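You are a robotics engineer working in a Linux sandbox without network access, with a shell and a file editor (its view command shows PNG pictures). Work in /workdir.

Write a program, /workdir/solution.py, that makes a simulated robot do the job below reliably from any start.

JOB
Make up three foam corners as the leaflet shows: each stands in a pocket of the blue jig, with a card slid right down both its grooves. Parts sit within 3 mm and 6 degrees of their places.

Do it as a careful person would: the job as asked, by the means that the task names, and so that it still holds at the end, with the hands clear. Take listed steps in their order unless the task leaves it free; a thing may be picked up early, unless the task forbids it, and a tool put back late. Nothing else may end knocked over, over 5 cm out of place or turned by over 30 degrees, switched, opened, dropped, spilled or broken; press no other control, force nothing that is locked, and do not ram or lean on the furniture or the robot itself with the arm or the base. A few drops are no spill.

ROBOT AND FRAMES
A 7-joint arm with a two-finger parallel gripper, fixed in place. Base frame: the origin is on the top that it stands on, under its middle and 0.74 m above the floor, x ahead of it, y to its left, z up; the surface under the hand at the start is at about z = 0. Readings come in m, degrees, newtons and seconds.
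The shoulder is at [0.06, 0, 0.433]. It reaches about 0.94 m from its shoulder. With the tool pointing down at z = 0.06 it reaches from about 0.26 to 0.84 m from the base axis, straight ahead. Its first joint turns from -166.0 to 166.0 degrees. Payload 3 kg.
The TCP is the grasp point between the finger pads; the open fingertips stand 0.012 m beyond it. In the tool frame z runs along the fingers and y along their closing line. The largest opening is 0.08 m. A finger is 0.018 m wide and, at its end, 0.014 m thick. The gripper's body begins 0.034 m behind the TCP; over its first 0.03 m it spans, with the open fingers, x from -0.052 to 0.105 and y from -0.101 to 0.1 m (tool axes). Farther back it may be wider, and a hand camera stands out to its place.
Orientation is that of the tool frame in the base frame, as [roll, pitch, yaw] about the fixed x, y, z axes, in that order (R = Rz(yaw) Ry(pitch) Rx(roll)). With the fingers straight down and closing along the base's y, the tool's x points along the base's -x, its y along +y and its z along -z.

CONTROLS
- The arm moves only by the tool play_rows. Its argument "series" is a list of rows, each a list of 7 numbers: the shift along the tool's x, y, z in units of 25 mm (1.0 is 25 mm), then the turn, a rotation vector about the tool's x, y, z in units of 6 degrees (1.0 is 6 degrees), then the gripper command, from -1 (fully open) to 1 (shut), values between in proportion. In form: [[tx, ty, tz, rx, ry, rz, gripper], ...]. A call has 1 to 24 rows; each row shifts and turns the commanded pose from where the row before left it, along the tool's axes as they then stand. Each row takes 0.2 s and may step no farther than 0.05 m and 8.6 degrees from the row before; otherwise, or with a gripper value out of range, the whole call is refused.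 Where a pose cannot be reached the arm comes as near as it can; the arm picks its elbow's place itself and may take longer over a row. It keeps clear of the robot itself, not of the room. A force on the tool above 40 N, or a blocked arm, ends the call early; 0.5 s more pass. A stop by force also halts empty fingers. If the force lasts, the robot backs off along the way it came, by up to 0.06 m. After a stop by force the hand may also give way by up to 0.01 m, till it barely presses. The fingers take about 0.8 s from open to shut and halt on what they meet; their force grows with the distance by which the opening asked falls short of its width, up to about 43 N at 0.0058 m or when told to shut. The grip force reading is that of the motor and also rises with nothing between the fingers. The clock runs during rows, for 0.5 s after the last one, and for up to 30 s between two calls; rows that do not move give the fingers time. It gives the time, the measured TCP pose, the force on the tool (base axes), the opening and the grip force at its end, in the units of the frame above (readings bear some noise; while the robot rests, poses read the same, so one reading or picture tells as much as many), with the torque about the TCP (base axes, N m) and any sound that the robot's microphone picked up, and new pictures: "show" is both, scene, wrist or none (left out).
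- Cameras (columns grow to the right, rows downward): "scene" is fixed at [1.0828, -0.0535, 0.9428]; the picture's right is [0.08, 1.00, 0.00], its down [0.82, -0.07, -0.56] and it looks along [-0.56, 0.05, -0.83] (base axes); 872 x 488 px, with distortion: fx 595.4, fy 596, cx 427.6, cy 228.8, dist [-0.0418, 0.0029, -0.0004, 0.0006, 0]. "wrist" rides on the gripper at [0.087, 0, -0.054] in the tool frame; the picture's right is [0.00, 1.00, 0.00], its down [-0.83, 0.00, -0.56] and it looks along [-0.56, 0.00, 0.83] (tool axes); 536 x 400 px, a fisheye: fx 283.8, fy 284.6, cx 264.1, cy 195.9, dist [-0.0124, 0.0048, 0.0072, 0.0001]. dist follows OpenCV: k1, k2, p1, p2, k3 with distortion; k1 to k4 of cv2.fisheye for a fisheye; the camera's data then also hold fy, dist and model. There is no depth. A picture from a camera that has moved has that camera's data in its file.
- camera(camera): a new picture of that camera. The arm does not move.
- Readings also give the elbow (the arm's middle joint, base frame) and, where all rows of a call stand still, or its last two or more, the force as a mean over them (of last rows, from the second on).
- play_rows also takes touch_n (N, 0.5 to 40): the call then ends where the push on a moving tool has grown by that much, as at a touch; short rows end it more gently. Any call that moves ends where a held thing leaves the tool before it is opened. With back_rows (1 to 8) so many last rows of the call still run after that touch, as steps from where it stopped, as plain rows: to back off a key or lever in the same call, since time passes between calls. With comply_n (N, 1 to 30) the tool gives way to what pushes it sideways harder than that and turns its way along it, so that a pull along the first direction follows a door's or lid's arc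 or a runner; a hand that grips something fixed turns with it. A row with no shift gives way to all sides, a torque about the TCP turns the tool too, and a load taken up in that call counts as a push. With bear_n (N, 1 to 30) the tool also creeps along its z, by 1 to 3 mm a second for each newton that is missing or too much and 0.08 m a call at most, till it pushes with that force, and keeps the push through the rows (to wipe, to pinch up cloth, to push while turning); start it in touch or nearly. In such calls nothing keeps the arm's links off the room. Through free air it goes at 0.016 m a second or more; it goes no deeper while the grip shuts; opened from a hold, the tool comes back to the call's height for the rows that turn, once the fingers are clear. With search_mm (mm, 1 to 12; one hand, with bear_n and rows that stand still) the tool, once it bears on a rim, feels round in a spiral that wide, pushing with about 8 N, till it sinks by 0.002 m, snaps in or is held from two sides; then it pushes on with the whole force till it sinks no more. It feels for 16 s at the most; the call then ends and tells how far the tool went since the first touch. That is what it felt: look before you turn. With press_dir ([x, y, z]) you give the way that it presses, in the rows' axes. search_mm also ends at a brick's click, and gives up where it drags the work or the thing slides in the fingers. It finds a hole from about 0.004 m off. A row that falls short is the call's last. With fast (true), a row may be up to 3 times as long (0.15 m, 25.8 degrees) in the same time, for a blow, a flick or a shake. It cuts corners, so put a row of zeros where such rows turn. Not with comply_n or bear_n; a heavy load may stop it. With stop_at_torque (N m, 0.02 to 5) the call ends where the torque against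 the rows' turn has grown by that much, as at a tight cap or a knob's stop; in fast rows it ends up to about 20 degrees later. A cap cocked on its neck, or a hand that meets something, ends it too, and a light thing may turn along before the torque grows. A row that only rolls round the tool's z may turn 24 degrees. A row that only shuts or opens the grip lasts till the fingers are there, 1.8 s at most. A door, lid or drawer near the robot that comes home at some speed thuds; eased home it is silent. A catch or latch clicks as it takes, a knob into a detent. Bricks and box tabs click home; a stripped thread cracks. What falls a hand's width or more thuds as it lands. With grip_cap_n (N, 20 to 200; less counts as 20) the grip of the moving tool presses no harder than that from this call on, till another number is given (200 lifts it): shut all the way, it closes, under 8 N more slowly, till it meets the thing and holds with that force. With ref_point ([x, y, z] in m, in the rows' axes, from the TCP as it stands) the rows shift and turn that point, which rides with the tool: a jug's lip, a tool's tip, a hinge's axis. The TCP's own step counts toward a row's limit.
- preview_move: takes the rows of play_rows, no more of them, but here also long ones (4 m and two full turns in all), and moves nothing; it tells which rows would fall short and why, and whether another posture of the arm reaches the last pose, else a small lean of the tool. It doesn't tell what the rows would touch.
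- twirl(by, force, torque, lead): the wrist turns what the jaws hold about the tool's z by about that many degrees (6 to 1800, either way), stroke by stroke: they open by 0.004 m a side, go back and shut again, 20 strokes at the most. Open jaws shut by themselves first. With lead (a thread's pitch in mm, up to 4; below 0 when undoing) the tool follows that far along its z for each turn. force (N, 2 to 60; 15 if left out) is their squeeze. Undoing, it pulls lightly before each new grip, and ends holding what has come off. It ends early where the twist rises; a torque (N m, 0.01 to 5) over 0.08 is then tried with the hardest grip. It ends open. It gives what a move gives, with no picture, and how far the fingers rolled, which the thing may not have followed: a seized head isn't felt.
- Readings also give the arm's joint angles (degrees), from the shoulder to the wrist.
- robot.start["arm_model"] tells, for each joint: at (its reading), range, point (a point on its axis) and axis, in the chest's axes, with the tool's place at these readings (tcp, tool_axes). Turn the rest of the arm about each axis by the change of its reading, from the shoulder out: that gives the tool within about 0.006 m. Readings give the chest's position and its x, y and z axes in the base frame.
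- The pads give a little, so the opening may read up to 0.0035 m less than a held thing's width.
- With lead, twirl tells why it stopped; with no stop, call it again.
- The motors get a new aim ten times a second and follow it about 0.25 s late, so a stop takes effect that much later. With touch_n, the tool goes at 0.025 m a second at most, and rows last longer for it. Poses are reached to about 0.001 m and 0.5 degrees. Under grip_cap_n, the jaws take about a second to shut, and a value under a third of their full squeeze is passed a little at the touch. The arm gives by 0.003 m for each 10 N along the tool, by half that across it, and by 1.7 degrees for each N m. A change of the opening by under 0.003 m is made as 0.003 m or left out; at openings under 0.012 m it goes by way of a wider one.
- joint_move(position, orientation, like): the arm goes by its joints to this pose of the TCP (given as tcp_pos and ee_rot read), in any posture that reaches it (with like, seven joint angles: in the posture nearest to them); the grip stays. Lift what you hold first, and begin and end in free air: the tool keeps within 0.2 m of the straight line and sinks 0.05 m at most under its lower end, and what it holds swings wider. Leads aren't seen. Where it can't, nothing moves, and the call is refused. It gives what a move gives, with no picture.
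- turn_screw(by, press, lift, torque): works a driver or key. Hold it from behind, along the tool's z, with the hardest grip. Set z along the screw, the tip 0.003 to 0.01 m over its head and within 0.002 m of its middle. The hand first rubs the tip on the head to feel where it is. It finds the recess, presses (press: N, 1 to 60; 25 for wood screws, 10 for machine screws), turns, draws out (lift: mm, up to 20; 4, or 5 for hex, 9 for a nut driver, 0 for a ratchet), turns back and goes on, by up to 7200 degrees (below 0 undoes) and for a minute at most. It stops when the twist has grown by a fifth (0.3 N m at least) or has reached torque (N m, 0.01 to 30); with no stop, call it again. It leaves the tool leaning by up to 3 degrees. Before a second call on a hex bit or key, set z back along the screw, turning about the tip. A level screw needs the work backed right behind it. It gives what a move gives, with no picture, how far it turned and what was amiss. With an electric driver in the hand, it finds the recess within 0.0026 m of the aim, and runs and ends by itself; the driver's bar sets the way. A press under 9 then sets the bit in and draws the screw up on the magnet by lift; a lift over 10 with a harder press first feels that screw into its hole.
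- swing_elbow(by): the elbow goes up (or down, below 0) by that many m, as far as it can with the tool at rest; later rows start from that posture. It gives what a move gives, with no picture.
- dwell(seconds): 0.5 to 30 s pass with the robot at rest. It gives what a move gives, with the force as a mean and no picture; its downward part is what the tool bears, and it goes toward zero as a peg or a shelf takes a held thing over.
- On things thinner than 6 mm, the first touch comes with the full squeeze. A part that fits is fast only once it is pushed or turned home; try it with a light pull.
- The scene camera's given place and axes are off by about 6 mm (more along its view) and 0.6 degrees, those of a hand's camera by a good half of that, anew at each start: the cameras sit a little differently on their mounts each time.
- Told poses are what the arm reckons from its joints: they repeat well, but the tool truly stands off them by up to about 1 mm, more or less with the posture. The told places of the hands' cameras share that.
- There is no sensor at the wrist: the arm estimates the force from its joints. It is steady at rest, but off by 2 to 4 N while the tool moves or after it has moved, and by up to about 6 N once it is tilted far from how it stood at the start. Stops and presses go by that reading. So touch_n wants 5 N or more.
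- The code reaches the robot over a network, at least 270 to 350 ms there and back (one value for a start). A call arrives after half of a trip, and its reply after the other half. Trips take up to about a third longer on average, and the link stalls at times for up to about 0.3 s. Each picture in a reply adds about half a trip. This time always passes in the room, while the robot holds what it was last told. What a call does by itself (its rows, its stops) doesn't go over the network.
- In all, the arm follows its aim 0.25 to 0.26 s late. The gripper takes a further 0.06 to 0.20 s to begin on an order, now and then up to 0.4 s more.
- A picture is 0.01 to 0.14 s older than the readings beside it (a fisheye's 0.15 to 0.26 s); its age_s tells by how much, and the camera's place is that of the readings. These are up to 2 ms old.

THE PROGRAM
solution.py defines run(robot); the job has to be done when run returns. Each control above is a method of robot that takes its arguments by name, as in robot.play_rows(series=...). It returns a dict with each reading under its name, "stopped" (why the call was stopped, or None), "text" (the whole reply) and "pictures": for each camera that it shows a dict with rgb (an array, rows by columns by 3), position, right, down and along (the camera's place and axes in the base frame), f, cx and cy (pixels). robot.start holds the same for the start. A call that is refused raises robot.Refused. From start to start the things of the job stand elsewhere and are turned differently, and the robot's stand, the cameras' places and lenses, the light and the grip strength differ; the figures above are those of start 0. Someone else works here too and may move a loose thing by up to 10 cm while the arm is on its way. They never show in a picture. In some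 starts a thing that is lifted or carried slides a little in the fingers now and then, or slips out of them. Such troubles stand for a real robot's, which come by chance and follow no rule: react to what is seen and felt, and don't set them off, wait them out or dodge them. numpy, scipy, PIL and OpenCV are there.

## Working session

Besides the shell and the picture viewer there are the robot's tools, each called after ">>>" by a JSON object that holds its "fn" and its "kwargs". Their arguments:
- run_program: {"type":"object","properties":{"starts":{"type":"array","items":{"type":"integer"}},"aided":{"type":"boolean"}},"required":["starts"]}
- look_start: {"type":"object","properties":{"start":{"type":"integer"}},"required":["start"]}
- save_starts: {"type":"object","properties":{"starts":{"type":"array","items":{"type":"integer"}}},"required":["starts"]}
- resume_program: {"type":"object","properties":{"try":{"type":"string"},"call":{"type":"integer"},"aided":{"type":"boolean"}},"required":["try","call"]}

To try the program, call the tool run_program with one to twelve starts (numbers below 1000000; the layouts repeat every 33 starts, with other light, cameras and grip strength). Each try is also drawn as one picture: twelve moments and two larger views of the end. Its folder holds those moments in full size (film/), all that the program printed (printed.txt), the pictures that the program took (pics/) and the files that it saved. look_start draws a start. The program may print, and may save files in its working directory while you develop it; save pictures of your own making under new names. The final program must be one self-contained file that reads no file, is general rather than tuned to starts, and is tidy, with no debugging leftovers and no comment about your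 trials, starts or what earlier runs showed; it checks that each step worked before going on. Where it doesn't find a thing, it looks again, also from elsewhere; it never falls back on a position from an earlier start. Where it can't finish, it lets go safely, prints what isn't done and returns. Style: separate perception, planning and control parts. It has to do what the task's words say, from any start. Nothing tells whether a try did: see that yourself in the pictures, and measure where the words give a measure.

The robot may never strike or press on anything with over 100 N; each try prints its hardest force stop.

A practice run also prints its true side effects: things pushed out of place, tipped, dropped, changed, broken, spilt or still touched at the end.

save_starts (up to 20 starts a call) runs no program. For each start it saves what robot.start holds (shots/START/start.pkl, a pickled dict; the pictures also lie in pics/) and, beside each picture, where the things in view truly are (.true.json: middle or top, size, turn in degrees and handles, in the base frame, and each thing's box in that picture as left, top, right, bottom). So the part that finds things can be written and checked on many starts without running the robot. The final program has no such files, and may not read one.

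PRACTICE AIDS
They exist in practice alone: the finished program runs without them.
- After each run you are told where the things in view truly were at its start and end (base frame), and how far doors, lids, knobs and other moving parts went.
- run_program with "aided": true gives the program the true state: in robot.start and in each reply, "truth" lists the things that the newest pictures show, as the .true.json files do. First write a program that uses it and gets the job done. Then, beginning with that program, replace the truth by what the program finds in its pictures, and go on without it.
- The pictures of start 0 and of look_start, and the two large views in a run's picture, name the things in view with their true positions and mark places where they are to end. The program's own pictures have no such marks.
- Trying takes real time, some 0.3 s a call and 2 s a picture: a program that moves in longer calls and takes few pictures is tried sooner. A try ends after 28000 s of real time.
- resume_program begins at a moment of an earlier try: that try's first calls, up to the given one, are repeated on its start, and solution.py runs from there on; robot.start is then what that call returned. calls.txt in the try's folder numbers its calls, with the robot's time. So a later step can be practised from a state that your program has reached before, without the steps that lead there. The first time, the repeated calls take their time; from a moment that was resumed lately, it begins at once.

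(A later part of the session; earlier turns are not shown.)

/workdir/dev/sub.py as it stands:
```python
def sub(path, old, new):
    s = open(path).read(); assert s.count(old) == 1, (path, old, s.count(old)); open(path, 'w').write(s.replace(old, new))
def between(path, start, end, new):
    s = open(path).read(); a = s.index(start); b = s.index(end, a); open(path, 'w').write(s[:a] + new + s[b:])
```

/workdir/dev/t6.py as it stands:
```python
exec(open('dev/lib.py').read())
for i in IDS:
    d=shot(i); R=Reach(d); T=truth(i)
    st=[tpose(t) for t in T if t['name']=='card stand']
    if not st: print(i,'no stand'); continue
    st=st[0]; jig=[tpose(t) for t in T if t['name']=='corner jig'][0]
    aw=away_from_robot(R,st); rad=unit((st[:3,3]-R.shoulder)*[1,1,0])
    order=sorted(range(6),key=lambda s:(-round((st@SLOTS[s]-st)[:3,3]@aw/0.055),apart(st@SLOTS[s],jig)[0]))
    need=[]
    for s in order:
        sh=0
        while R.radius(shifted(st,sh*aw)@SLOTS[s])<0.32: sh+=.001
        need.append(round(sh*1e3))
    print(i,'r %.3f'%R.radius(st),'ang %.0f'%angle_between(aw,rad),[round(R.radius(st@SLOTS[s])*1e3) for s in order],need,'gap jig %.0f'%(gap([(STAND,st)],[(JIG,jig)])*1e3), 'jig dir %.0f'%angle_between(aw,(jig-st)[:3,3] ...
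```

```bash
cd /workdir && cat src/f_scout.py; cat src/c_stray.py
```

```text
# ======================================================================================
# Tracking
# ======================================================================================

STRAY_VIEW_HEIGHT = {CARD: 0.21, FOAM: 0.27}
PLACE_TOLERANCE, TURN_TOLERANCE, HEIGHT_TOLERANCE = 2.0 * MM, 3.5, 2.5 * MM  # a little tighter than the job's


class World:
    """What is known of where the things are."""

    def __init__(self):
        self.jig = self.stand = self.stand_home = self.edge = None
        self.obstacles = []  # things that only have to be kept clear of
        self.loose = []  # poses of the corners that stand ready
        self.vacated = []  # poses from which corners were taken
        self.seated = {}  # the pose of the corner in each filled pocket
        self.stocked = set(range(len(SLOTS)))  # slots that hold a card
        self.awkward = []  # slots, once for each time that a card couldn't be stood upright in them
        self.faced = set()  # pairs (pocket, groove) that hold a card
        self.cleared = set()  # pockets whose corners have been set aside for a while
        self.rested = []  # poses at which corners were put down, each with the grooves that hold a card
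        self.strays = []  # fallen parts that have been found
        self.lost_at = {FOAM: [], CARD: []}  # where such parts were last known to be

    def things(self, *but):
        """The known things as (shape, pose), without those at the given poses."""
        things = [(JIG, self.jig), (STAND, self.stand)]
        for foam in self.standing():
            things += [(FOAM, foam)] + [(CARD, foam @ GROOVES[groove]) for groove in self.lining(foam)]
        things += self.strays + self.obstacles
        things += [] if self.stand is None else cards_in(self.stand, self.stocked)
        return [(solid, pose) for solid, pose in things if pose is not None and all(pose is not b for b in but)]

    def about(self, foam):
        """The known things without a corner and the cards in its grooves."""
        return [(solid, pose) for solid, pose in self.things(foam)
                if solid is not CARD or all(apart(pose, foam @ groove)[0] > 0.02 for groove in GROOVES)]

    def apart_from_stand(self):
        """The known things without the stand and the cards."""
        return [thing for thing in self.things(self.stand) if thing[0] is not CARD]

    def jig_load(self):
        return [(FOAM, POCKETS[pocket]) for pocket in self.seated]

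    def empty_slots(self):
        return set(range(len(SLOTS))) - self.stocked

    def astray(self, solid):
        """How many cards or corners are neither in the jig nor ready to be picked up."""
        if solid is CARD:
            return len(SLOTS) - len(self.stocked) - sum(len(self.lining(foam)) for foam in self.standing())
        return len(POCKETS) - len(self.standing())

    def standing(self):
        return [*self.loose, *self.seated.values()]

    def lining(self, foam):
        """The grooves of a standing corner that hold a card."""
        return ([groove for pocket, groove in self.faced if self.seated[pocket] is foam]
                or next((grooves for pose, grooves in self.rested[::-1] if apart(pose, foam)[0] < 0.02), []))

    def lying(self, solid):
        return [pose for other, pose in self.strays if other is solid]

    def missing(self, solid):
        """Whether such a part is astray and hasn't been found."""
        return self.astray(solid) > len(self.lying(solid))

    def note(self, solid, pose):
        """Remember where a card or corner lies that is in neither the jig nor the stand."""
        if solid is FOAM and tilt_of(pose) < STANDING:
            self.loose.append(pose)
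        else:
            self.strays.append((solid, pose))
            self.lost_at[solid].append(pose)

    def forget(self, pose):
        self.loose = [other for other in self.loose if other is not pose]
        self.strays = [stray for stray in self.strays if stray[1] is not pose]

    def lose(self, solid, pose, shift=0.0):
        """Note that a card or corner isn't where it was taken to be, and has to be looked for round there."""
        self.forget(pose)
        self.lost_at[solid].append(shifted(pose, shift))

    def places_to_search(self, solid):
        """Places that lie well apart: where such a thing was lost, the latest first, and then the landmarks."""
        places = []
        for place in [*self.lost_at[solid][::-1], self.stand, *self.seated.values(), *self.landmarks()]:
            if all(np.linalg.norm((place - other)[:2, 3]) > 0.12 for other in places):
                places.append(place)
        return places

    def faced_at(self, pocket):
        return {pair for pair in self.faced if pair[0] == pocket}

    def seat(self, pocket):
        return self.jig @ POCKETS[pocket]

    def blocks(self, card, pockets):
        """Whether a card lies where a corner is to be lowered into one of these pockets."""
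        ways_in = [(FOAM, shifted(self.seat(pocket), rise * UP)) for pocket in pockets if pocket not in self.seated
                   for rise in (0, 0.015, 0.03)]
        return gap([(CARD, card)], ways_in) < MM

    def unseat(self, pocket):
        """Note that a pocket is empty again; gives the pose of the corner that stood in it."""
        self.faced -= self.faced_at(pocket)
        return self.seated.pop(pocket)

    def take_corner(self, foam):
        """Note that a corner has been taken from its place, in the jig or not; gives its grooves that hold a card."""
        lining = self.lining(foam)
        for pocket in [pocket for pocket, pose in self.seated.items() if pose is foam]:
            self.unseat(pocket)
            self.cleared.add(pocket)
        self.forget(foam)
        return lining

    def landmarks(self):
        return [pose for pose in (self.jig, self.stand, *self.loose, *self.vacated) if pose is not None]


class Scout:
    """Moves the hand's camera about to find the things, and notes them in the world."""

    def __init__(self, arm, reach, eyes, world):
        self.arm, self.reach, self.eyes, self.world = arm, reach, eyes, world

    def look_at(self, pose, swing=0, height=SEARCH_HEIGHT, slope=60):
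        """A view of a place, along the line from the robot turned by the swing."""
        heading = self.reach.bearing(pose[:3, 3]) + swing
        tool = viewpoint(self.reach, self.eyes.mount, pose[:3, 3], heading, height, slope)
        if height < SEARCH_HEIGHT and gap(whole_hand(tool, self.arm.opening), self.world.obstacles) < 0:
            return self.look_at(pose, swing, SEARCH_HEIGHT, slope)
        self.arm.travel(tool, height)
        return self.eyes.wrist()

    def overviews(self):
        """Views of the whole table from both cameras, with the arm at one place after another."""
        known = self.world.landmarks() or [self.arm.tool]
        middle = np.mean([self.reach.bearing(pose[:3, 3]) for pose in known])
        for bearing, radius in ((0, 0.6), (35, 0.45), (-35, 0.65), (0, 0.8)):
            place = make_pose(self.reach.shoulder * [1, 1, 0] + turn(UP, middle + bearing)[:, 0] * radius)
            yield self.look_at(place, height=0.42)
            yield self.eyes.scene()

    def seek(self, find, hints, name):
        """Look at each hint, then at whatever the views from elsewhere suggest, till the thing shows clearly."""
        suggested = (pose for view in self.overviews() for pose, merit in find(view, WORKSPACE)[:2] if merit > POSSIBLE)
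        tried = []
        for hint in itertools.chain(hints, suggested):
            looks = sum(apart(hint, other)[0] < 0.05 for other in tried)
            if looks < 3 and self.reach.radius(hint) < 1.0:
                tried.append(hint)
                view = self.look_at(hint, (0, 70, -70)[looks])
                clear = [pose for pose, merit in find(view, around(hint, 0.25))
                         if merit > (LIKELY if looks == 2 else SURE)]
                if clear:
                    return clear, view
        raise Trouble(f"{name} is nowhere to be seen")

    def survey(self):
        """Find the jig, learn from it how the hand's camera sits, and find the stand and the corners."""
        first = self.eyes.scene()
        self.arm.move(at_height(self.arm.aim, max(self.arm.aim[2, 3], SEARCH_HEIGHT)))
        (rough, *_), view = self.seek(self.jigs, [pose for pose, _ in self.jigs(first, WORKSPACE)[:1]], "the jig")
        self.mark_leaflet(itertools.chain([first, view], self.overviews()), rough)
        views, sightings = [], []
        for swing, height in ((-60, 0.26), (20, 0.19), (100, 0.26), (170, 0.19), (-20, 0.26), (60, 0.19)):
            if len(views) < 4:
                axes = turn(UP, self.reach.bearing(rough[:3, 3]) + swing) @ HAND_DOWN
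                self.arm.travel(self.reach.kept_out(make_pose([*rough[:2, 3], height], axes)))
                view = self.eyes.wrist()
                for jig, merit in self.jigs(view, around(rough, 0.25))[:1]:
                    if merit > SURE and all(apart(jig, other)[0] < 0.025 for other in sightings[-1:]):
                        views, sightings = views + [view], sightings + [jig]
                    elif merit > SURE:
                        views, sightings, rough = [view], [jig], jig
        if len(views) < 3:
            raise Trouble("the jig doesn't show from enough sides")
        self.world.jig = self.eyes.calibrate(views, sightings)
        self.world.loose = [pose for pose, merit in self.corners(first, WORKSPACE) if merit > SURE][:len(POCKETS)]
        view = self.find_stand([pose for pose, merit in self.stands(first, WORKSPACE)[:1] if merit > POSSIBLE])
        self.world.stand_home = self.world.stand
        away = away_from_robot(self.reach, self.world.stand)
        self.find_edge(view, make_pose(self.world.stand[:3, 3], np.c_[np.cross(away, UP), away, UP]))

    def mark_leaflet(self, views, jig):
        """Note the leaflet as an obstacle, from the first view that shows it."""
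        for view in views:
            leaflet, merit = find_leaflet(view, jig)
            if merit > SURE:
                self.world.obstacles[:] = [(LEAFLET_BERTH, leaflet)]
                return

    def find_edge(self, view, start):
        """Find the table's edge along the y of a pose on the table."""
        for swing in (0, 60, -60, None):
            edge = table_edge(view, start, self.world.things())
            if edge is not None:
                self.world.edge = edge
                return
            if swing is not None:
                view = self.look_at(start @ make_pose((0, 0.15, 0)), swing)
        raise Trouble("the table's edge doesn't show")

    def jigs(self, view, area):
        return find_things(view, JIGS, area, tries=6 if area is WORKSPACE else 2, load=self.world.jig_load())

    def stands(self, view, area):
        cards = cards_in(np.eye(4), self.world.stocked)
        return find_things(view, STANDS, area, self.world.apart_from_stand(), load=cards)

    def corners(self, view, area):
        return find_things(view, FOAMS, area, self.world.things(*self.world.loose), 16 if area is WORKSPACE else 10)

    def find_stand(self, hints):
        """Find the stand, turned so that its slots keep their numbers; gives the view that shows it."""
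        found, view = self.seek(self.stands, hints, "the card stand")
        before, stand = self.world.stand, levelled(found[0])
        if before is not None and apart(before, stand)[1] > 90:
            stand = stand @ level_pose(0, 0, 0, 180)
        self.world.stand = stand
        return view

    def find_jig(self):
        """Find the jig anew, and let the corners in it follow."""
        world = self.world
        jig = levelled(self.seek(self.jigs, [world.jig], "the jig")[0][0])
        world.seated = {pocket: jig @ inverse(world.jig) @ foam for pocket, foam in world.seated.items()}
        world.jig = jig

    def standing_corners(self):
        """Find loose corners that stand upright; gives those just seen, the fullest and then the nearest first."""
        world = self.world
        try:
            found, _ = self.seek(self.corners, sorted(world.loose, key=self.reach.radius), "a loose corner")
        except Trouble:
            for foam in world.loose:
                world.lose(FOAM, foam)
            return []
        unseen = [pose for pose in world.loose if all(apart(pose, other)[0] > 0.12 for other in found)]
        world.loose = (found + unseen)[:len(POCKETS) - len(world.seated)]
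        return sorted(found[:len(world.loose)], key=lambda foam: self.reach.radius(foam) - len(world.lining(foam)))

    def find_corners(self):
        """Find loose corners one after another: one that was lost, those that stand, then any that lie elsewhere."""
        world = self.world
        for place in world.lost_at[FOAM][-1:]:
            if world.astray(FOAM) and (foam := self.find_astray(FOAM, place)) is not None:
                yield foam
        if world.loose or world.missing(FOAM):
            yield from self.standing_corners()
        for place in world.places_to_search(FOAM):
            likely = world.missing(FOAM) or any(apart(place, foam)[0] < 0.12 for foam in world.lying(FOAM))
            if likely and (foam := self.find_astray(FOAM, place)) is not None:
                yield foam

    def review(self, views, place):
        """Check the stand and the loose parts near a place where something fell; forget parts that aren't there."""
        world = self.world
        if apart(place, world.stand)[0] < 0.2:
            sightings = (self.confirm(view, STAND, world.stand, doubts(4, 0.5, 0.1, 3)) for view in views)
            if (stand := next((pose for pose in sightings if pose is not None), None)) is None:
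                self.find_stand([world.stand])
            else:
                world.stand = stand
        for solid, pose in [(FOAM, foam) for foam in world.loose] + world.strays:
            if apart(place, pose)[0] < 0.2:
                world.forget(pose)
                seen, merit, _ = fit_stray(views, solid, pose, world.things())
                if merit > LIKELY:
                    world.note(solid, seen)

    def find_astray(self, solid, place):
        """Look round a place, from more and more sides, for a stray card or corner; None if none shows."""
        world, views, expected = self.world, [], transform(place, solid.middle)
        place = level_pose(*expected[:2], 0.02)
        nearness = 0.03 if world.missing(solid) else 0.25
        known = [(np.linalg.norm((transform(pose, solid.middle) - place[:3, 3])[:2]), pose)
                 for pose in world.lying(solid)]
        for distance, pose in sorted(known, key=lambda pair: pair[0])[:1]:
            if distance < nearness:
                world.forget(pose)
        for swing in (0, 80, -80, 160, -130, 40):
            views.append(self.look_at(place, swing, STRAY_VIEW_HEIGHT[solid]))
            if len(views) == 3:
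                self.review(views, place)
            if len(views) >= 3:
                pose, merit = find_stray(views, solid, around(place, 0.2), world.things(), expected)
                if merit > (CERTAIN if solid is FOAM else SURE):
                    break
                if merit > POSSIBLE:
                    place = level_pose(*transform(pose, solid.middle)[:2], 0.02)
        if merit < LIKELY:
            return None
        world.note(solid, pose)
        world.edge = world.edge.extended(views, pose, world.things())
        return pose

    def confirm(self, view, solid, pose, doubt, held=(), least=LIKELY):
        """The pose of a known thing as a view shows it; None if it isn't there."""
        others, guess = [*self.world.things(pose), *held], pose if solid is FOAM else levelled(pose)
        stages = [(doubt, slide_ranges(2 * doubt[0] / MM, 4)), (doubt * [3, 3, 1, 1, 1, 3], slide_ranges(24, 11, 2.2))]
        pose, merit = locate_by_stages(view, solid, guess, stages, CLEAR, others)
        return pose if merit > least else None

    def inspect(self, pocket):
        """Look into a seated corner; gives its offset from its place and how far each card in it stands proud."""
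        world = self.world
        foam = world.seated[pocket]
        facing = yaw_of(foam) + 135 - self.reach.bearing(foam[:3, 3])
        for aside in (0, 25, -25):
            view = self.look_at(shifted(foam, 0.05 * UP), facing + aside, TRAVEL_HEIGHT, 50)
            jig = self.confirm(view, JIG, world.jig, doubts(3, 1, 0.2, 1), least=POSSIBLE)
            if jig is None:
                self.find_jig()
                raise Trouble("the jig wasn't where it had been")
            world.jig, seat = jig, jig @ POCKETS[pocket]
            foam = world.seated[pocket] = seat @ levelled(inverse(seat) @ foam)
            seen = self.confirm(view, FOAM, foam, doubts(3, 0.2, 0.1, 3))
            if seen is None:
                continue
            offset = step_between(seat, seen)
            prouds = {groove: card_stands_proud(view, seen, groove) if groove_shows(view, seen, groove)
                      else 0.0 if (pocket, groove) in world.faced else None for groove in range(len(GROOVES))}
            faced = {(pocket, groove) for groove, proud in prouds.items()
                     if proud is not None and (abs(proud) < HEIGHT_TOLERANCE or (pocket, groove) in world.faced)}
            if np.abs(offset[:2]).max() < 7 * MM and (faced == world.faced_at(pocket) or aside < 0):
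                world.seated[pocket], world.faced = seen, world.faced - world.faced_at(pocket) | faced
                return offset, {groove: prouds[groove] for _, groove in faced}
        world.lose(FOAM, world.unseat(pocket))
        raise Trouble("the corner doesn't stand in its pocket")

# ---- Parts that have fallen, and the leaflet -----------------------------------------

CARD_FACE = np.array(list(itertools.product(np.linspace(-22, 22, 7), [0], np.linspace(-37.5, 37.5, 11)))) * MM
FOAM_FRAME = 0.96 * (FOAM.edge_points - FOAM.middle)[np.abs(FOAM.edge_points[:, :2]).max(axis=1) > 44 * MM][::5]

# The ways in which a corner can come to rest, and the turns after which it looks much as before.
FOAM_STANCES = [np.eye(3), turn(APEX, 180), *(turn(np.cross(way, UP), 90) for way in (APEX, *WALL_WAYS))]
FOAM_LOOKALIKES = [*(turn_about(FOAM.middle, way, 180) for way in (APEX, *WALL_WAYS)),
                   *(turn_about(FOAM.middle, UP, angle) for angle in (90, -90)),
                   *(turn_about(APEX_FOOT, unit(UP + WALL_WAYS.sum(axis=0)), angle) for angle in (120, -120))]


def stray_evidence(view, solid, things):
    """A map: 1 where a card's or corner's colour shows that no known one explains, 0 where one could hide, else -1.

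    The floor is as pale as foam, so it tells nothing of a corner.
    """
    def covered(parts):
        cover = np.zeros(view.image.shape[:2], np.uint8)
        for part, pose in parts:
            pixels = view.project(transform(pose, part.edge_points))
            cv2.fillConvexPoly(cover, cv2.convexHull(np.round(pixels).astype(np.int32)), 1)
        return cv2.dilate(cover, np.ones((5, 5), np.uint8)) > 0

    colour = view.colour("kraft" if solid is CARD else "pale")
    colour = cv2.morphologyEx(colour, cv2.MORPH_OPEN, np.ones((5, 5), np.uint8))
    hiding = view.hand + tall(things)
    hidden, alike = covered(hiding), covered([thing for thing in hiding if (thing[0] is CARD) == (solid is CARD)])
    evidence = np.where(hidden, colour, 2 * colour - 1) * ~alike
    if solid is FOAM and len(outline := table_outline(view)):
        evidence *= cv2.fillPoly(np.zeros(evidence.shape, np.uint8), [np.int32(view.project(outline))], 1)
    return cv2.GaussianBlur(np.float32(evidence), (0, 0), 1.5)


def stray_hints(views, maps, area, size, count=3):
    """Places within an area where the views agree on evidence of a thing of some size, the likeliest first."""
    cell = 6 * MM
    grid = np.stack(np.meshgrid(*(np.arange(*span, cell) for span in [*area.T, (MM, 0.14)]), indexing="ij"), axis=-1)
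    votes = 0
    for view, evidence in zip(views, maps):
        vote = evidence_at(view, evidence, grid.reshape(len(grid), -1, 3))
        votes = votes + np.minimum(vote, 3 * vote).reshape(grid.shape[:3])
    mass, hints = gaussian_filter(np.maximum(votes - len(views) / 3, 0), size / 4 / cell, mode="constant"), []
    mass *= np.exp(-(np.linalg.norm(grid[..., :2] - area.mean(axis=0), axis=-1) / 0.2) ** 2)
    while len(hints) < count and mass.max() > 0.01:
        hints.append(grid[np.unravel_index(mass.argmax(), mass.shape)])
        mass[np.linalg.norm((grid - hints[-1])[..., :2], axis=-1) < size] = 0
    return hints


def breed(merits, mean, scatter, spread, tribes):
    """Rows of figures that have the most merit, bred from random ones round a mean; the best first."""
    chance, brood = np.random.default_rng(0), 40
    rows = mean + scatter * chance.uniform(-1, 1, (4000, len(mean)))
    best = np.argsort(-merits(rows))[:3 * tribes:3]
    for scale in np.geomspace(1, 0.04, 22):
        changes = chance.normal(0, scale, (tribes, brood, len(mean))) * spread
        changes[:, 0] = 0
        rows = (rows[best, None] + changes).reshape(-1, len(mean))
        scores = merits(rows)
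        best = scores.reshape(tribes, brood).argmax(axis=1) + brood * np.arange(tribes)
    return rows[best[np.argsort(-scores[best])]]


def distinct(poses):
    return [pose for i, pose in enumerate(poses) if all(apart(pose, other)[1] > 5 for other in poses[:i])]


def evidence_at(view, evidence, points):
    pixels = view.project(points)
    return view.sample(evidence, pixels) * view.frames(pixels)


def stray_guesses(views, maps, solid, hint, tribes, stance=None):
    """Poses near a hint, turned anyhow or lying in a stance, that cover the most evidence; the best first."""
    def merits(rows):
        middles, axes = rows[:, :3], Rotation.from_rotvec(rows[:, 3:], degrees=True).as_matrix() @ lying[:3, :3]
        points = middles[:, None] + (CARD_FACE if solid is CARD else FOAM_FRAME) @ axes.transpose(0, 2, 1)
        total = 10 * np.minimum(points[..., 2].min(axis=1), 0)
        for view, evidence in zip(views, maps):
            weight = 1.0
            if solid is CARD:
                weight = np.abs(np.sum(unit(view.eye - middles) * axes[..., 1], axis=1))
                weight *= (np.linalg.norm(view.eye - hint) / np.linalg.norm(view.eye - middles, axis=1)) ** 2
            total += weight * evidence_at(view, evidence, points).mean(axis=1)
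        return total

    lying = make_pose(axes=np.eye(3) if stance is None else stance) @ make_pose(-solid.middle)
    if stance is None:
        rows = breed(merits, np.r_[hint, 0, 0, 0], doubts(15, 15, 160, 160), doubts(8, 8, 22, 22), tribes)
    else:
        mean = np.r_[hint[:2], 4 * MM - lowest(solid, lying), 0, 0, 0]
        rows = breed(merits, mean, doubts(40, 3, 0, 180), doubts(8, 0, 0, 22), tribes)
    return distinct([step_pose(row) @ lying for row in rows])


def fit_stray(views, solid, guess, things):
    """A thing's pose near a guess, its likeness there, and the weight of the edges that bear it out."""
    spans = (8, 6, 4, 3, 2) if solid is FOAM else (4, 3, 2, 2)
    pose = fit_edges(views, solid, guess, doubts(5, 5, 6, 6), things, spans)[0]
    edges, counts = np.array([edge_support(view, solid, pose, things) for view in views]).T
    colours, areas = np.array([colour_support(view, solid, pose, things) for view in views]).T
    merit = edges @ counts / (counts.sum() + 10) * ramp(colours @ areas / (areas.sum() + 10), 0.3, 0.7)
    return pose, merit, (merit - 0.5) * (counts.sum() if merit > 0.5 else 1)


def find_stray(views, solid, area, things, expected):
    """The pose and the likeness of a card or corner that lies anyhow within an area and is none of the known things.

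    A card that some views show edge-on gives no hint, so the search ends at the point where it is expected.
    """
    maps, fits = [stray_evidence(view, solid, things) for view in views], [(None, 0.0, -1.0)]
    size, tribes = (0.09, 30) if solid is FOAM else (0.06, 12)
    stances, lookalikes = (FOAM_STANCES, FOAM_LOOKALIKES) if solid is FOAM else ([], [])
    for hint in stray_hints(views, maps, area, size) + [expected] * (solid is CARD):
        guesses = stray_guesses(views, maps, solid, hint, tribes)[:tribes // 3]
        guesses += [guess for stance in stances for guess in stray_guesses(views, maps, solid, hint, 6, stance)[:3]]
        near = [fit_stray(views, solid, guess, things) for guess in guesses]
        best = max(near, key=lambda fit: fit[2])[0]
        near += [fit_stray(views, solid, best @ change, things) for change in lookalikes]
        fits += [fit for fit in near if lowest(solid, fit[0]) > -8 * MM]
        if max(fit[1] for fit in fits) > 0.72:
            break
    return max(fits, key=lambda fit: fit[2])[:2]


def find_leaflet(view, jig):
    """The pose and the likeness of the leaflet, which leans back near the jig and faces it."""
    def merits(rows):
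        axes = Rotation.from_rotvec(rows[:, 2:] * UP, degrees=True).as_matrix() @ LEAFLET_LEAN
        feet = rows[:, None] * [1, 1, 0]
        inside, outside = (feet + points @ axes.transpose(0, 2, 1) for points in rims)
        within, beyond = (evidence_at(view, evidence, points).mean(axis=1) for points in (inside, outside))
        on_table = evidence_at(view, view.colour("table"), outside[:, rims[1][:, 2] < 0]).mean(axis=1)
        facing = np.einsum("ni,ni->n", axes[..., 1], unit(feet[:, 0] - jig[:3, 3])) > 0.5
        return facing * (2 * within - beyond + on_table)

    face = LEAFLET.edge_points[LEAFLET.edge_points[:, 1] == 0][::5]
    rims = [LEAFLET.middle + (face - LEAFLET.middle) * scale for scale in (0.9, 1.1)]
    evidence = cv2.GaussianBlur(2 * view.colour("pale") - 1, (0, 0), 2.5)
    rows = breed(merits, np.r_[jig[:2, 3], 0], [0.5, 0.5, 180], [0.04, 0.04, 12], 60)
    guesses = distinct([level_pose(x, y, 0, yaw) @ make_pose(axes=LEAFLET_LEAN) for x, y, yaw in rows])
    fits = [locate(view, LEAFLET, guess, doubts(12, 12, 1, 2), (), slide_ranges(18, 5, 3)) for guess in guesses[:6]]
    return max(fits, key=lambda fit: fit[1])
```

```bash
cd /workdir && grep -n "def stands_at" -A14 src/*.py; cat tmp/t6.py; cat tmp/ed51.py | head -120; cat dev/inject.py
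```

```text
src/d_stray.py:20:def stands_at(card, place):
src/d_stray.py-21-    """Whether a card stands at a place, whichever way round or up."""
src/d_stray.py-22-    offset = transform(inverse(place), transform(card, CARD.middle)) - CARD.middle
src/d_stray.py-23-    return np.all(np.abs(offset) < np.array([5, 2, 4]) * MM) and min(np.abs(np.diag(card.T @ place)[1:3])) > 0.99
src/d_stray.py-24-
src/d_stray.py-25-
src/d_stray.py-26-def room_under(card, things):
src/d_stray.py-27-    """How far a card can sink till it meets a thing or the table."""
src/d_stray.py-28-    points, height = transform(card, CARD.edge_points), max(lowest(CARD, card), 0)
src/d_stray.py-29-    return next((depth for depth in np.arange(0, height, 2 * MM) if gap_from(points - (depth + MM) * UP, things) < 0),
src/d_stray.py-30-                height)
src/d_stray.py-31-
src/d_stray.py-32-
src/d_stray.py-33-def scoop_way(lying, stance, held, things, kind):
src/d_stray.py-34-    """The tool's poses that raise a lying card about the x of a frame under its far edge, which sinks where it can."""
exec(open('/workdir/dev/toy.py').read())
for st, ks in ((12, range(155, 161)), (21, range(57, 62)), (26, range(72, 77))):
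    L = load(69, st); ks = list(ks)
    k = max(i for i, e in enumerate(L[:ks[0]]) if 'plan' in e or i == 0)
    stand = [f['pose'] for e in L[:ks[0] + 3] for f in e['fits'] if f['name'] == 'card stand'][-1]
    tr = [t for t in L[ks[0]]['truth'] if t['name'] == 'kraft facing card']
    slot = min(SLOTS, key=lambda s: np.linalg.norm(transform(stand @ s, CARD.middle) - {12: (.098, .463, .047), 21: (.166, .42, .045), 26: (.169, .418, .044)}[st]))
    others = [(CARD, stand @ s) for s in SLOTS if s is not slot and any(np.linalg.norm(transform(stand @ s, CARD.middle) - t['centre']) < 0.01 for t in tr)]
    exp = transform(stand @ slot, CARD.middle); print(st, exp * 1e3, min(tr, key=lambda t: np.linalg.norm(exp - t['centre'])))
    for n in range(3, len(ks) + 1):
        t = time.time(); pose, merit = find_stray([lview(L[k]) for k in ks[:n]], CARD, around(stand @ slot, 0.2), [(STAND, stand)] + others, exp + [0.006, 0, 0])
        print(n, merit, transform(inverse(stand @ slot) @ pose, CARD.middle) * 1e3, tilt_of(pose), stands_at(pose, stand @ slot), time.time() - t)
exec(open('/workdir/dev/sub.py').read())
p = 'src/d_stray.py'
between(p, '# Kinds of scoop:', 'def stands_at(', '''# Kinds of scoop: the opening, how much nearer to its tip than in the pinch the pad meets the card, and the card's rise.
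FLAT_OPENING, STEEP_OPENING = 28 * MM, 40 * MM
FLAT_SCOOPS = [(FLAT_OPENING, lead * MM, rise) for lead in (1, 11) for rise in (30, 35, 40, 45)]
STEEP_SCOOPS = [(STEEP_OPENING, lead * MM, rise) for rise in (45, 52, 60, 68) for lead in (5, 11)]
STEEP_SCOOPS += [(STEEP_OPENING, 17 * MM, rise) for rise in (52, 60, 68)]


''')
between(p, 'def plan_scoops(', 'def plan_slot(', '''def plan_scoops(reach, card, futile, edge, things, steep):
    """The scoops that haven't failed twice, the surest first; no steep ones where a miss could send the card down."""
    if steep and edge.inside(footing(card)) < 0.05:
        return
    holds, kinds = (ALL_HOLDS, FLAT_SCOOPS + STEEP_SCOOPS) if steep else (END_HOLDS + SIDE_HOLDS, FLAT_SCOOPS)
    for scoop in scoops(reach, card, holds, edge, things, kinds=kinds):
        if sum(apart(scoop[0][1], way[1])[0] < 0.01 for way in futile) < 2:
            yield scoop


''')
sub(p, '''            if not met.any() or up[met].max() < height - SKIM - MM:
''', '''            if not met.any() or up[met].max() < height - SKIM - MM or up[met][along[met].argmin()] > height + 0.015:
''')
p = 'src/g_job.py'
between(p, '    def try_scoop(', '    def try_nudge(', '''    def try_scoop(self, card, futile, steep=False):
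        """Scoop a stray card up, in no way that has proved futile, and stand it in a slot; gives whether it tried."""
        world = self.world
        for way, opening, in_hand in plan_scoops(self.reach, card, futile, world.edge, world.things(card), steep):
            if self.free_slot(in_hand, card) and self.arm.reaches(way[1]):
                futile.append(way)
                if self.scoop_card(card, way, opening, in_hand):
                    self.return_card(sure=opening == FLAT_OPENING)
                return True
        return False

''')
sub(p, '''            elif not (self.try_scoop(card, missed) or self.try_nudge(card, futile, EASY) or self.make_room(card)
''', '''            elif not (self.try_scoop(card, missed) or self.try_nudge(card, futile, EASY)
                      or self.try_scoop(card, missed, steep=True) or self.make_room(card)
''')
p = 'src/c_stray.py'
sub(p, '''def find_stray(views, solid, area, things):
    """The pose and the likeness of a card or corner that lies anyhow within an area and is none of the known things."""
''', '''def find_stray(views, solid, area, things, expected):
    """The pose and the likeness of a card or corner that lies anyhow within an area and is none of the known things.

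    A card that some views show edge-on gives no hint, so the search ends at the point where it is expected.
    """
''')
sub(p, "for hint in stray_hints(views, maps, area, size):", "for hint in stray_hints(views, maps, area, size) + [expected] * (solid is CARD):")
p = 'src/f_scout.py'
sub(p, '''        world, views = self.world, []
        place = level_pose(*transform(place, solid.middle)[:2], 0.02)
''', '''        world, views, expected = self.world, [], transform(place, solid.middle)
        place = level_pose(*expected[:2], 0.02)
''')
sub(p, "around(place, 0.2), world.things())", "around(place, 0.2), world.things(), expected)")
p = 'dev/debug.py'
sub(p, "def find_stray(views, solid, area, things):\n    t = _tm.time(); card, merit = _fs(views, solid, area, things)", "def find_stray(views, solid, area, things, expected):\n    t = _tm.time(); card, merit = _fs(views, solid, area, things, expected)")
sub(p, "    if card is None: print('   stray None', len(views), odd)", "    if card is None or merit < 0.3: print('   stray None', len(views), odd)")


# ---- fault injection: let go of what is carried
import zlib as _zl
_INJ = dict(kind='card', which=(1, 3, 5), rows=(1, 34))
class _Faulty:
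    def __init__(s, r):
        s.r = r; s.start = r.start; s.Refused = r.Refused; s.count = 0; s.left = None
        s.rng = np.random.default_rng(_zl.crc32(r.start['pictures']['scene']['rgb'].tobytes()))
    def __getattr__(s, name): return getattr(s.r, name)
    def arm_(s):
        s.count += 1
        if s.count in _INJ['which']: s.left = int(s.rng.integers(*_INJ['rows']))
    def play_rows(s, series, **kw):
        if s.left is not None and series[0][6] < 0.99: s.left = None
        if s.left is None or 'show' in kw or 'touch_n' in kw: return s.r.play_rows(series=series, **kw)
        if s.left >= len(series): s.left -= len(series); return s.r.play_rows(series=series, **kw)
        k = s.left; s.left = None
        g = 0.75 if _INJ['kind'] == 'card' else -0.4
        rows = [list(r) for r in series[:k]] + [list(r[:6]) + [g] for r in series[k:k + 3]]
        rows = rows[:21] + [[0] * 6 + [g]] * 3
        s.r.play_rows(series=rows, **kw)
        rep = dict(s.r.play_rows(series=[[0] * 6 + [1.0]] * 2)); rep['stopped'] = 'the held thing left the tool (injected)'
        return rep
_F = [None]
_draw = Job.draw_card
def _draw2(s, slot):
    if _INJ['kind'] == 'card' and not _F[0].retrying: _F[0].arm_()
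    _F[0].retrying = False
    _draw(s, slot)
Job.draw_card = _draw2
_rs = Job.restock
def _restock(s):
    n = len(s.world.stocked); _rs(s); _F[0].retrying = len(s.world.stocked) > n
    print('Done restock', _F[0].retrying)
Job.restock = _restock
_gc = Job.grip_corner
def _gc2(s, *a):
    out = _gc(s, *a)
    if _INJ['kind'] == 'foam': _F[0].arm_()
    return out
Job.grip_corner = _gc2
_run2 = run
def run(robot):
    _F[0] = _Faulty(robot); _F[0].retrying = False; _run2(_F[0])
```

```bash
cd /workdir && cat src/a_head.py
```

```text
"""Make up three foam corners: stand each in a pocket of the jig and slide a card down both its grooves.

The parts of this file, each of which builds on those before it:
  Geometry     poses, and the shapes of the things and of the hand
  Perception   finds the things by fitting those shapes to the edges and colours in pictures
  Planning     works out grips, ways and places without moving the robot
  Control      moves the arm and takes pictures
  Tracking     looks about and keeps what is known of where the things are
  The job      its steps, each with a check of its outcome, and what to do after a setback

Lengths are in metres and angles in degrees. A pose is a 4 x 4 matrix, in the base frame unless said otherwise.
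A thing or part is a pair (shape, pose). A foam corner is called "foam" in names, to tell it from a shape's corners.
"""
import contextlib
import heapq
import itertools

import cv2
import numpy as np
from scipy.ndimage import gaussian_filter
from scipy.optimize import least_squares
from scipy.spatial.transform import Rotation
from scipy.stats import siegelslopes

MM = 0.001
UP = np.array([0.0, 0.0, 1.0])


class Trouble(Exception):
    """A step of the job could not be done."""


class DeadEnd(Trouble):
    """A step of the job could not be done, and trying it again at once is of no use."""


# ======================================================================================
# Geometry
# ======================================================================================

# ---- Poses ---------------------------------------------------------------------------

def turn(axis, degrees):
    return Rotation.from_rotvec(np.radians(degrees) * np.asarray(axis, float)).as_matrix()


def make_pose(position=(0, 0, 0), axes=np.eye(3)):
    pose = np.eye(4)
    pose[:3, :3], pose[:3, 3] = axes, position
    return pose


def level_pose(x, y, z, yaw=0.0):
    return make_pose((x, y, z), turn(UP, yaw))


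def inverse(pose):
    return make_pose(-pose[:3, :3].T @ pose[:3, 3], pose[:3, :3].T)


def transform(pose, points):
    return np.asarray(points) @ pose[:3, :3].T + pose[:3, 3]


def turn_about(point, axis, degrees):
    return make_pose(point, turn(axis, degrees)) @ make_pose(-point)


def shifted(pose, offset):
    return make_pose(pose[:3, 3] + offset, pose[:3, :3])


def backed_off(tool, distance):
    return tool @ make_pose((0, 0, -distance))


def at_height(pose, height):
    return shifted(pose, (height - pose[2, 3]) * UP)


def step_pose(step):
    """The pose of a step [x, y, z, rotation vector in degrees]."""
    return make_pose(step[:3], Rotation.from_rotvec(step[3:], degrees=True).as_matrix())


def step_between(first, second):
    """The step, in the axes of the first pose, that leads to the second."""
    change = inverse(first) @ second
    return np.r_[change[:3, 3], Rotation.from_matrix(change[:3, :3]).as_rotvec(degrees=True)]


def apart(first, second):
    """Distance and angle between two poses."""
    step = step_between(first, second)
    return np.linalg.norm(step[:3]), np.linalg.norm(step[3:])


def yaw_of(pose):
    return np.degrees(np.arctan2(pose[1, 0] - pose[0, 1], pose[0, 0] + pose[1, 1]))


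def angle_between(first, second):
    return np.degrees(np.arctan2(np.linalg.norm(np.cross(first, second)), np.dot(first, second)))


def tilt_of(pose):
    return angle_between(pose[:3, 2], UP)


def lean_of(tool):
    return angle_between(tool[:3, 2], -UP)


def unit(vectors):
    return vectors / np.linalg.norm(vectors, axis=-1, keepdims=True)


def levelled(pose):
    """The level pose on the table under a pose."""
    return level_pose(*pose[:2, 3], 0, yaw_of(pose))


def around(pose, radius):
    """A square area of the table: its least and its greatest x and y."""
    return pose[:2, 3] + np.array([[-radius], [radius]])


def hull_of(points):
    """The outline, seen from above, round some points."""
    return cv2.convexHull(np.float32(points)[:, :2].copy())[:, 0]


def depth_within(points, position):
    """How far, seen from above, a position lies within the outline round some points (below 0 outside)."""
    return cv2.pointPolygonTest(hull_of(points), position[:2].tolist(), True)


# ---- Shapes --------------------------------------------------------------------------

FAR = 0.04  # gaps wider than this aren't told apart


def prism(outline, low, high):
    """An upright convex prism from measures in millimetres, its outline made anticlockwise."""
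    outline = np.array(outline, float) * MM
    following = np.roll(outline, -1, axis=0)
    if np.sum(outline[:, 0] * following[:, 1] - outline[:, 1] * following[:, 0]) < 0:
        outline = outline[::-1]
    return outline, low * MM, high * MM


def box(x0, x1, y0, y1, z0, z1):
    return prism([(x0, y0), (x1, y0), (x1, y1), (x0, y1)], z0, z1)


class Solid:
    """A rigid shape made of prisms, with points along its outer edges and over its faces."""

    def __init__(self, prisms, colours=None, edge_gap=3 * MM, skin_gap=8 * MM):
        self.prisms = prisms
        self.hulls = [self._planes(*p) for p in prisms]
        self.corners = np.array([[*xy, z] for outline, *levels in prisms for xy in outline for z in levels])
        self.size = np.ptp(self.corners, axis=0)
        self.middle = self.corners.min(axis=0) + self.size / 2
        self.edge_points, self.edge_ways, self.edge_faces = self._edges(np.broadcast_to(edge_gap, len(prisms)))
        self.skin, self.skin_normals, owners = self._skin(skin_gap)
        self.skin_colours = np.array(colours or [""] * len(prisms))[owners]

    @staticmethod
    def _planes(outline, low, high):
        sides = np.roll(outline, -1, axis=0) - outline
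        normals = unit(np.c_[sides[:, 1], -sides[:, 0], np.zeros(len(sides))])
        return np.vstack([normals, UP, -UP]), np.r_[(normals[:, :2] * outline).sum(axis=1), high, -low]

    def _edges(self, gaps):
        """Points along the outer edges, the ways of those edges, and the normals of the two faces at each."""
        found = []
        for (outline, low, high), (normals, _), gap in zip(self.prisms, self.hulls, gaps):
            for i, (a, b) in enumerate(zip(outline, np.roll(outline, -1, axis=0))):
                for start, end, other in (([*a, high], [*b, high], UP), ([*a, low], [*b, low], -UP),
                                          ([*a, low], [*a, high], normals[(i - 1) % len(outline)])):
                    span = np.subtract(end, start)
                    count = max(1, round(np.linalg.norm(span) / gap))
                    found += [(start + span * (k + 0.5) / count, unit(span), normals[i], other)
                              for k in range(count)]
        points, ways, first, second = (np.array(column) for column in zip(*found))
        free = np.ones(len(points), bool)
        for one, other in ((first, second), (second, first)):
            free &= self.distance(points + 0.3 * MM * one - 0.1 * MM * other) > 0
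        return points[free], ways[free], np.stack([first, second], axis=1)[free]

    def _skin(self, gap):
        """Points over the outer faces, their normals, and the prisms that they belong to."""
        def spread(length):
            count = max(1, round(length / gap))
            return (np.arange(count) + 0.5) / count * length

        found = []
        for owner, ((outline, low, high), (normals, limits)) in enumerate(zip(self.prisms, self.hulls)):
            for a, b, normal in zip(outline, np.roll(outline, -1, axis=0), normals):
                found += [([*(a + unit(b - a) * s), low + h], normal, owner)
                          for s in spread(np.linalg.norm(b - a)) for h in spread(high - low)]
            axes = np.array([unit(outline[1] - outline[0]), -normals[0, :2]])
            flat = outline @ axes.T
            for offset in itertools.product(*(spread(size) for size in np.ptp(flat, axis=0))):
                xy = (flat.min(axis=0) + offset) @ axes
                if np.all(normals[:-2, :2] @ xy < limits[:-2]):
                    found += [([*xy, high], UP, owner), ([*xy, low], -UP, owner)]
        points, normals, owners = (np.array(column) for column in zip(*found))
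        free = self.distance(points + 0.3 * MM * normals) > 0
        return points[free], normals[free], owners[free]

    def distance(self, points):
        """How far points lie outside the shape (below 0 inside)."""
        return np.min([(points @ normals.T - limits).max(axis=1) for normals, limits in self.hulls], axis=0)

    def nearest(self, points):
        """How near the nearest of some points comes to the shape, but FAR at the most."""
        near = np.all(np.abs(points - self.middle) < self.size / 2 + FAR, axis=1)
        return self.distance(points[near]).min(initial=FAR)

    def hides(self, points, eye, margin=-0.05 * MM):
        """Which points the shape, grown by the margin, hides from the eye."""
        hidden = np.zeros(len(points), bool)
        sight = eye - points
        for normals, limits in self.hulls:
            rate = sight @ normals.T
            rate[np.abs(rate) < 1e-12] = 1e-12
            crossing = (limits + margin - points @ normals.T) / rate
            enter = np.where(rate < 0, crossing, 0).max(axis=1)
            leave = np.where(rate > 0, crossing, 1).min(axis=1)
            hidden |= np.maximum(enter, 0) < np.minimum(leave, 1)
        return hidden


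def foam_shape():
    """Origin under the middle; wall 0 runs along x at +y, wall 1 along y at -x."""
    def from_apex(outline, low, high):
        return prism([(u - 45, 45 - v) for u, v in outline], low, high)

    def block(u0, u1, v0, v1, low, high):
        return from_apex([(u0, v0), (u1, v0), (u1, v1), (u0, v1)], low, high)

    wall_and_lip = [(0, 90, 0, 20, 0, 100), (84, 90, 20, 24.8, 18, 92), (76, 90, 24.8, 29.5, 18, 92)]
    prisms = [block(*b) for b in wall_and_lip] + [block(*b[2:4], *b[:2], *b[4:]) for b in wall_and_lip]
    prisms += [block(20, 30, 20, 30, 18, 92), block(24.8, 36, 24.8, 36, 18, 92),
               from_apex([(0, 0), (90, 0), (90, 29.5), (29.5, 90), (0, 90)], 0, 18)]
    return Solid(prisms, ["white"] * len(prisms))


def jig_shape():
    """Origin under the middle; a blue plate with three fences round each pocket."""
    prisms = [box(-172.5, 172.5, -60, 60, 0, 14)]
    along, across = unit(np.array([1.0, 1.0])), unit(np.array([1.0, -1.0]))
    for x in (-113, 0, 113):
        bar = [np.array([x, 0]) + along * a + across * b
               for a, b in ((-30.5, 27.4), (30.5, 27.4), (30.5, 34.4), (-30.5, 34.4))]
        prisms += [box(x - 50.7, x - 43.7, -44.3, 42.7, 14, 30), box(x - 42.7, x + 44.3, 43.7, 50.7, 14, 30),
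                   prism(bar, 14, 26)]
    return Solid(prisms, ["blue"] + ["wood"] * 9, edge_gap=4 * MM)


def stand_shape():
    """Origin under the middle; a plate with a pair of rails for each card."""
    prisms = [box(-85, 85, -85, 85, 0, 6)]
    for x, y in itertools.product((-42, 42), (-55, 0, 55)):
        prisms += [box(x - 19, x + 19, y + side * 1.4, y + side * 8.4, 6, 24) for side in (-1, 1)]
    return Solid(prisms, ["wood"] * len(prisms), edge_gap=[3 * MM] + [12 * MM] * (len(prisms) - 1))


def finger_shape(side):
    """One finger in the tool's frame, with the jaws shut."""
    return Solid([box(-9, 9, 0, side * 14, -10, 12), box(-10, 10, side * 4, side * 20, -20, -10),
                  box(-11, 11, side * 8, side * 27, -36, -20)], edge_gap=5 * MM)


FOAM = foam_shape()
JIG = jig_shape()
STAND = stand_shape()
CARD = Solid([box(-25.5, 25.5, -1, 1, 0, 82)], ["kraft"])
LEAFLET = Solid([box(-210, 210, 0, 2, 0, 300)], ["pale"], 6 * MM, 20 * MM)
LEAFLET_BERTH = Solid([box(-230, 230, -18, 120, *levels) for levels in itertools.pairwise((0, 25, 50, 70, 320))],
                      edge_gap=0.04, skin_gap=0.2)
FINGERS = {side: finger_shape(side) for side in (-1, 1)}
PALM = Solid([box(-21, 21, -101, 101, -60, -34), box(-32, 32, -103, 103, -125, -60)], edge_gap=8 * MM)
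HAND_FITTINGS = Solid([box(-52, -20, -20, 20, -95, -50), box(72, 116, -20, 20, -90, -42),
                       box(30, 75, -10, 10, -112, -62), box(-55, 55, -55, 55, -270, -125)], edge_gap=8 * MM)
ROBOT_BODY = [(Solid([box(-150, 150, -220, 220, 0, 106)], edge_gap=0.2, skin_gap=0.2), np.eye(4))]

FINGERTIP = 12 * MM  # how far the fingers reach beyond the grasp point
RAIL_HEIGHT = 18 * MM
FOAM_HEIGHT, CARD_HEIGHT, CARD_WIDTH = 100 * MM, 82 * MM, 51 * MM
WALL, WALL_AND_LIP = 20 * MM, 29.5 * MM  # a wall's thickness, and the same at its end
LIP_BEGINS = 76 * MM  # from the apex along a wall
APEX_FOOT = np.array([-45, 45, 0]) * MM
APEX = unit(APEX_FOOT)
WALL_WAYS = np.array([[1.0, 0, 0], [0, -1.0, 0]])
CARD_OUTLINE = np.array([[-25.5, 0, 0], [25.5, 0, 0], [25.5, 0, 82], [-25.5, 0, 82]]) * MM
LEAFLET_LEAN = turn([1, 0, 0], -30)
WORKSPACE = np.array([[-0.25, -0.85], [1.1, 0.85]])

# Where a corner stands in the jig's frame, and a card in a corner's and in the stand's frame.
POCKETS = [level_pose((x + 3.1) * MM, -3.1 * MM, 14 * MM) for x in (-113, 0, 113)]
GROOVES = [level_pose(12 * MM, 22.6 * MM, 18 * MM), level_pose(-22.6 * MM, -12 * MM, 18 * MM, 90)]
SLOTS = [level_pose(x * MM, y * MM, 6 * MM) for x, y in itertools.product((-42, 42), (-55, 0, 55))]


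# ---- Shapes at poses -----------------------------------------------------------------

def placed(pose, parts):
    return [(solid, pose @ place) for solid, place in parts]


def cards_in(stand, slots):
    return [(CARD, stand @ SLOTS[i]) for i in slots]


def hand_parts(tool, opening):
    """The parts of the hand that its camera can see."""
    fingers = [(finger, tool @ make_pose((0, side * opening / 2, 0))) for side, finger in FINGERS.items()]
    return [(PALM, tool), *fingers]


def whole_hand(tool, opening):
    return hand_parts(tool, opening) + [(HAND_FITTINGS, tool)]


def tall(things):
    """The things that reach higher than a carried corner's underside."""
    return [thing for thing in things if thing[0] not in (JIG, STAND)]


def points_of(parts):
    return np.vstack([transform(pose, points) for solid, pose in parts for points in (solid.edge_points, solid.skin)])


def gap_from(points, things):
    return min([solid.nearest(transform(inverse(pose), points)) for solid, pose in things], default=FAR)


def gap(parts, things):
    """The least gap between some parts and some things, both lists of (shape, pose)."""
    return gap_from(points_of(parts), things)


def lowest(solid, pose):
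    return transform(pose, solid.corners)[:, 2].min()


def clearance(parts, things):
    """The least gap between some parts and the things or the table."""
    return min(gap(parts, things), *(lowest(*part) - 6 * MM for part in parts))


def footing(card):
    """A level pose on the table under a card's middle, with its y along the card."""
    return level_pose(*transform(card, CARD.middle)[:2], 0, np.degrees(np.arctan2(-card[0, 2], card[1, 2])))
```

```bash
cd /workdir && grep -n "def fit_held_card" -A32 src/c_find.py; grep -n "sure" tmp/ed4[0-9].py | head -20; sed -n 305,335p src/g_job.py
```

```text
245:def fit_held_card(view, card):
246-    """A held card's pose, shifted so that its corners lie where the picture shows them; None if it doesn't show."""
247-    tip, heel = card_tip(view, card), card_heel(view, card)
248-    if tip is None:
249-        return None
250-
251-    def misses(shift, heel):
252-        shown = view.project(transform(card, np.array([CARD_TIP, CARD_HEEL]) + shift * MM))
253-        sliding = [shift[2], 2.5] if heel is None else [shift[2] / 6, shown[1, 1] - heel[1]]
254-        return np.r_[(shown[0] - tip) / 0.4, shift[:2] / [1.5, 3], sliding]
255-
256-    fits = [least_squares(misses, np.zeros(3), args=[pixel]) for pixel in (None, heel)]
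257-    return card @ make_pose(min(fits, key=lambda fit: fit.cost).x * MM)
258-
259-
260-def groove_shows(view, foam, groove):
261-    """Whether a view looks at the open side of a groove."""
262-    return transform(inverse(foam @ GROOVES[groove]), view.eye)[1] < -0.03
263-
264-
265-def card_stands_proud(view, foam, groove):
266-    """How far the card in a groove stands above its place; None if no card shows there."""
267-    heights = np.arange(60, 170) * MM
268-    points = np.array([[[x * MM, MM, z] for z in heights] for x in (-8, -4, 0, 4, 8)])
269-    pixels = view.project(transform(foam @ GROOVES[groove], points))
270-    kraft = np.median(view.sample(view.colour("dull kraft"), pixels) * view.frames(pixels), axis=0) > 0.5
271-    if kraft[:15].mean() < 0.6:
272-        return None
273-    return heights[8 + np.convolve(kraft[8:], np.ones(3))[2:].argmin()] - MM / 2 - CARD_HEIGHT
274-
tmp/ed48.py:84:                    self.return_card(sure=tilt_of(card) % 170 < 10)
tmp/ed48.py:90:''', '''    def return_card(self, sure=True):
tmp/ed48.py:93:        Unless it stands upright, and it was sure where it lay between the pads, it is noted as one to look for there.
tmp/ed48.py:101:""", """        if sure and tilt_of(place) < LEVEL:
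tmp/ed48.py:109:    """The scoops that haven't failed twice, the surest first; no steep ones where a miss could send the card down."""
tmp/ed48.py:119:sub(T, "def return_card(s):", "def return_card(s, sure=True):")
tmp/ed49.py:3:    """The scoops that haven't failed twice, the surest first; no steep ones where a miss could send the card down."""
tmp/ed49.py:13:sub('src/g_job.py', '''        if sure and tilt_of(place) < LEVEL:
tmp/ed49.py:21:        if upright and sure:
    def set_corner_aside(self, card):
        """Lift the seated corner nearest to a stray card out of the hand's way; gives whether there was one."""
        world, place = self.world, footing(card)
        for pocket, foam in sorted(world.seated.items(), key=lambda pair: apart(pair[1], place)[0]):
            if self.clearings < CLEARINGS and apart(foam, place)[0] < ELBOW_ROOM:
                grasp = plan_grasp(self.reach, foam, world.seat(pocket), world.about(foam))
                if grasp is not None and not grasp.skew and self.resting_place(foam, grasp.held) is not None:
                    self.clearings += 1
                    self.lift_corner(foam, grasp)
                    self.rest_corner()
                    return True
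        return False

    # ---- The stand

    def confirm_stand(self, view, load=()):
        """Check the stand's place in a view; where it isn't there, find it anew."""
        stand = self.scout.confirm(view, STAND, self.world.stand, doubts(3, 0.5, 0.1, 2), load, 0.63)
        if stand is None:
            self.scout.find_stand([self.world.stand])
            raise Trouble("the card stand wasn't where it had been")
        self.world.stand = stand

    def slide_stand(self, goal):
        """Move the stand to a pose by what the fingers hold of it."""
        held = inverse(self.arm.tool) @ self.world.stand
        try:
            self.arm.move(goal @ inverse(self.world.stand) @ self.arm.aim, stride=8 * MM)
        finally:
            self.world.stand = levelled(self.arm.tool @ held)
```

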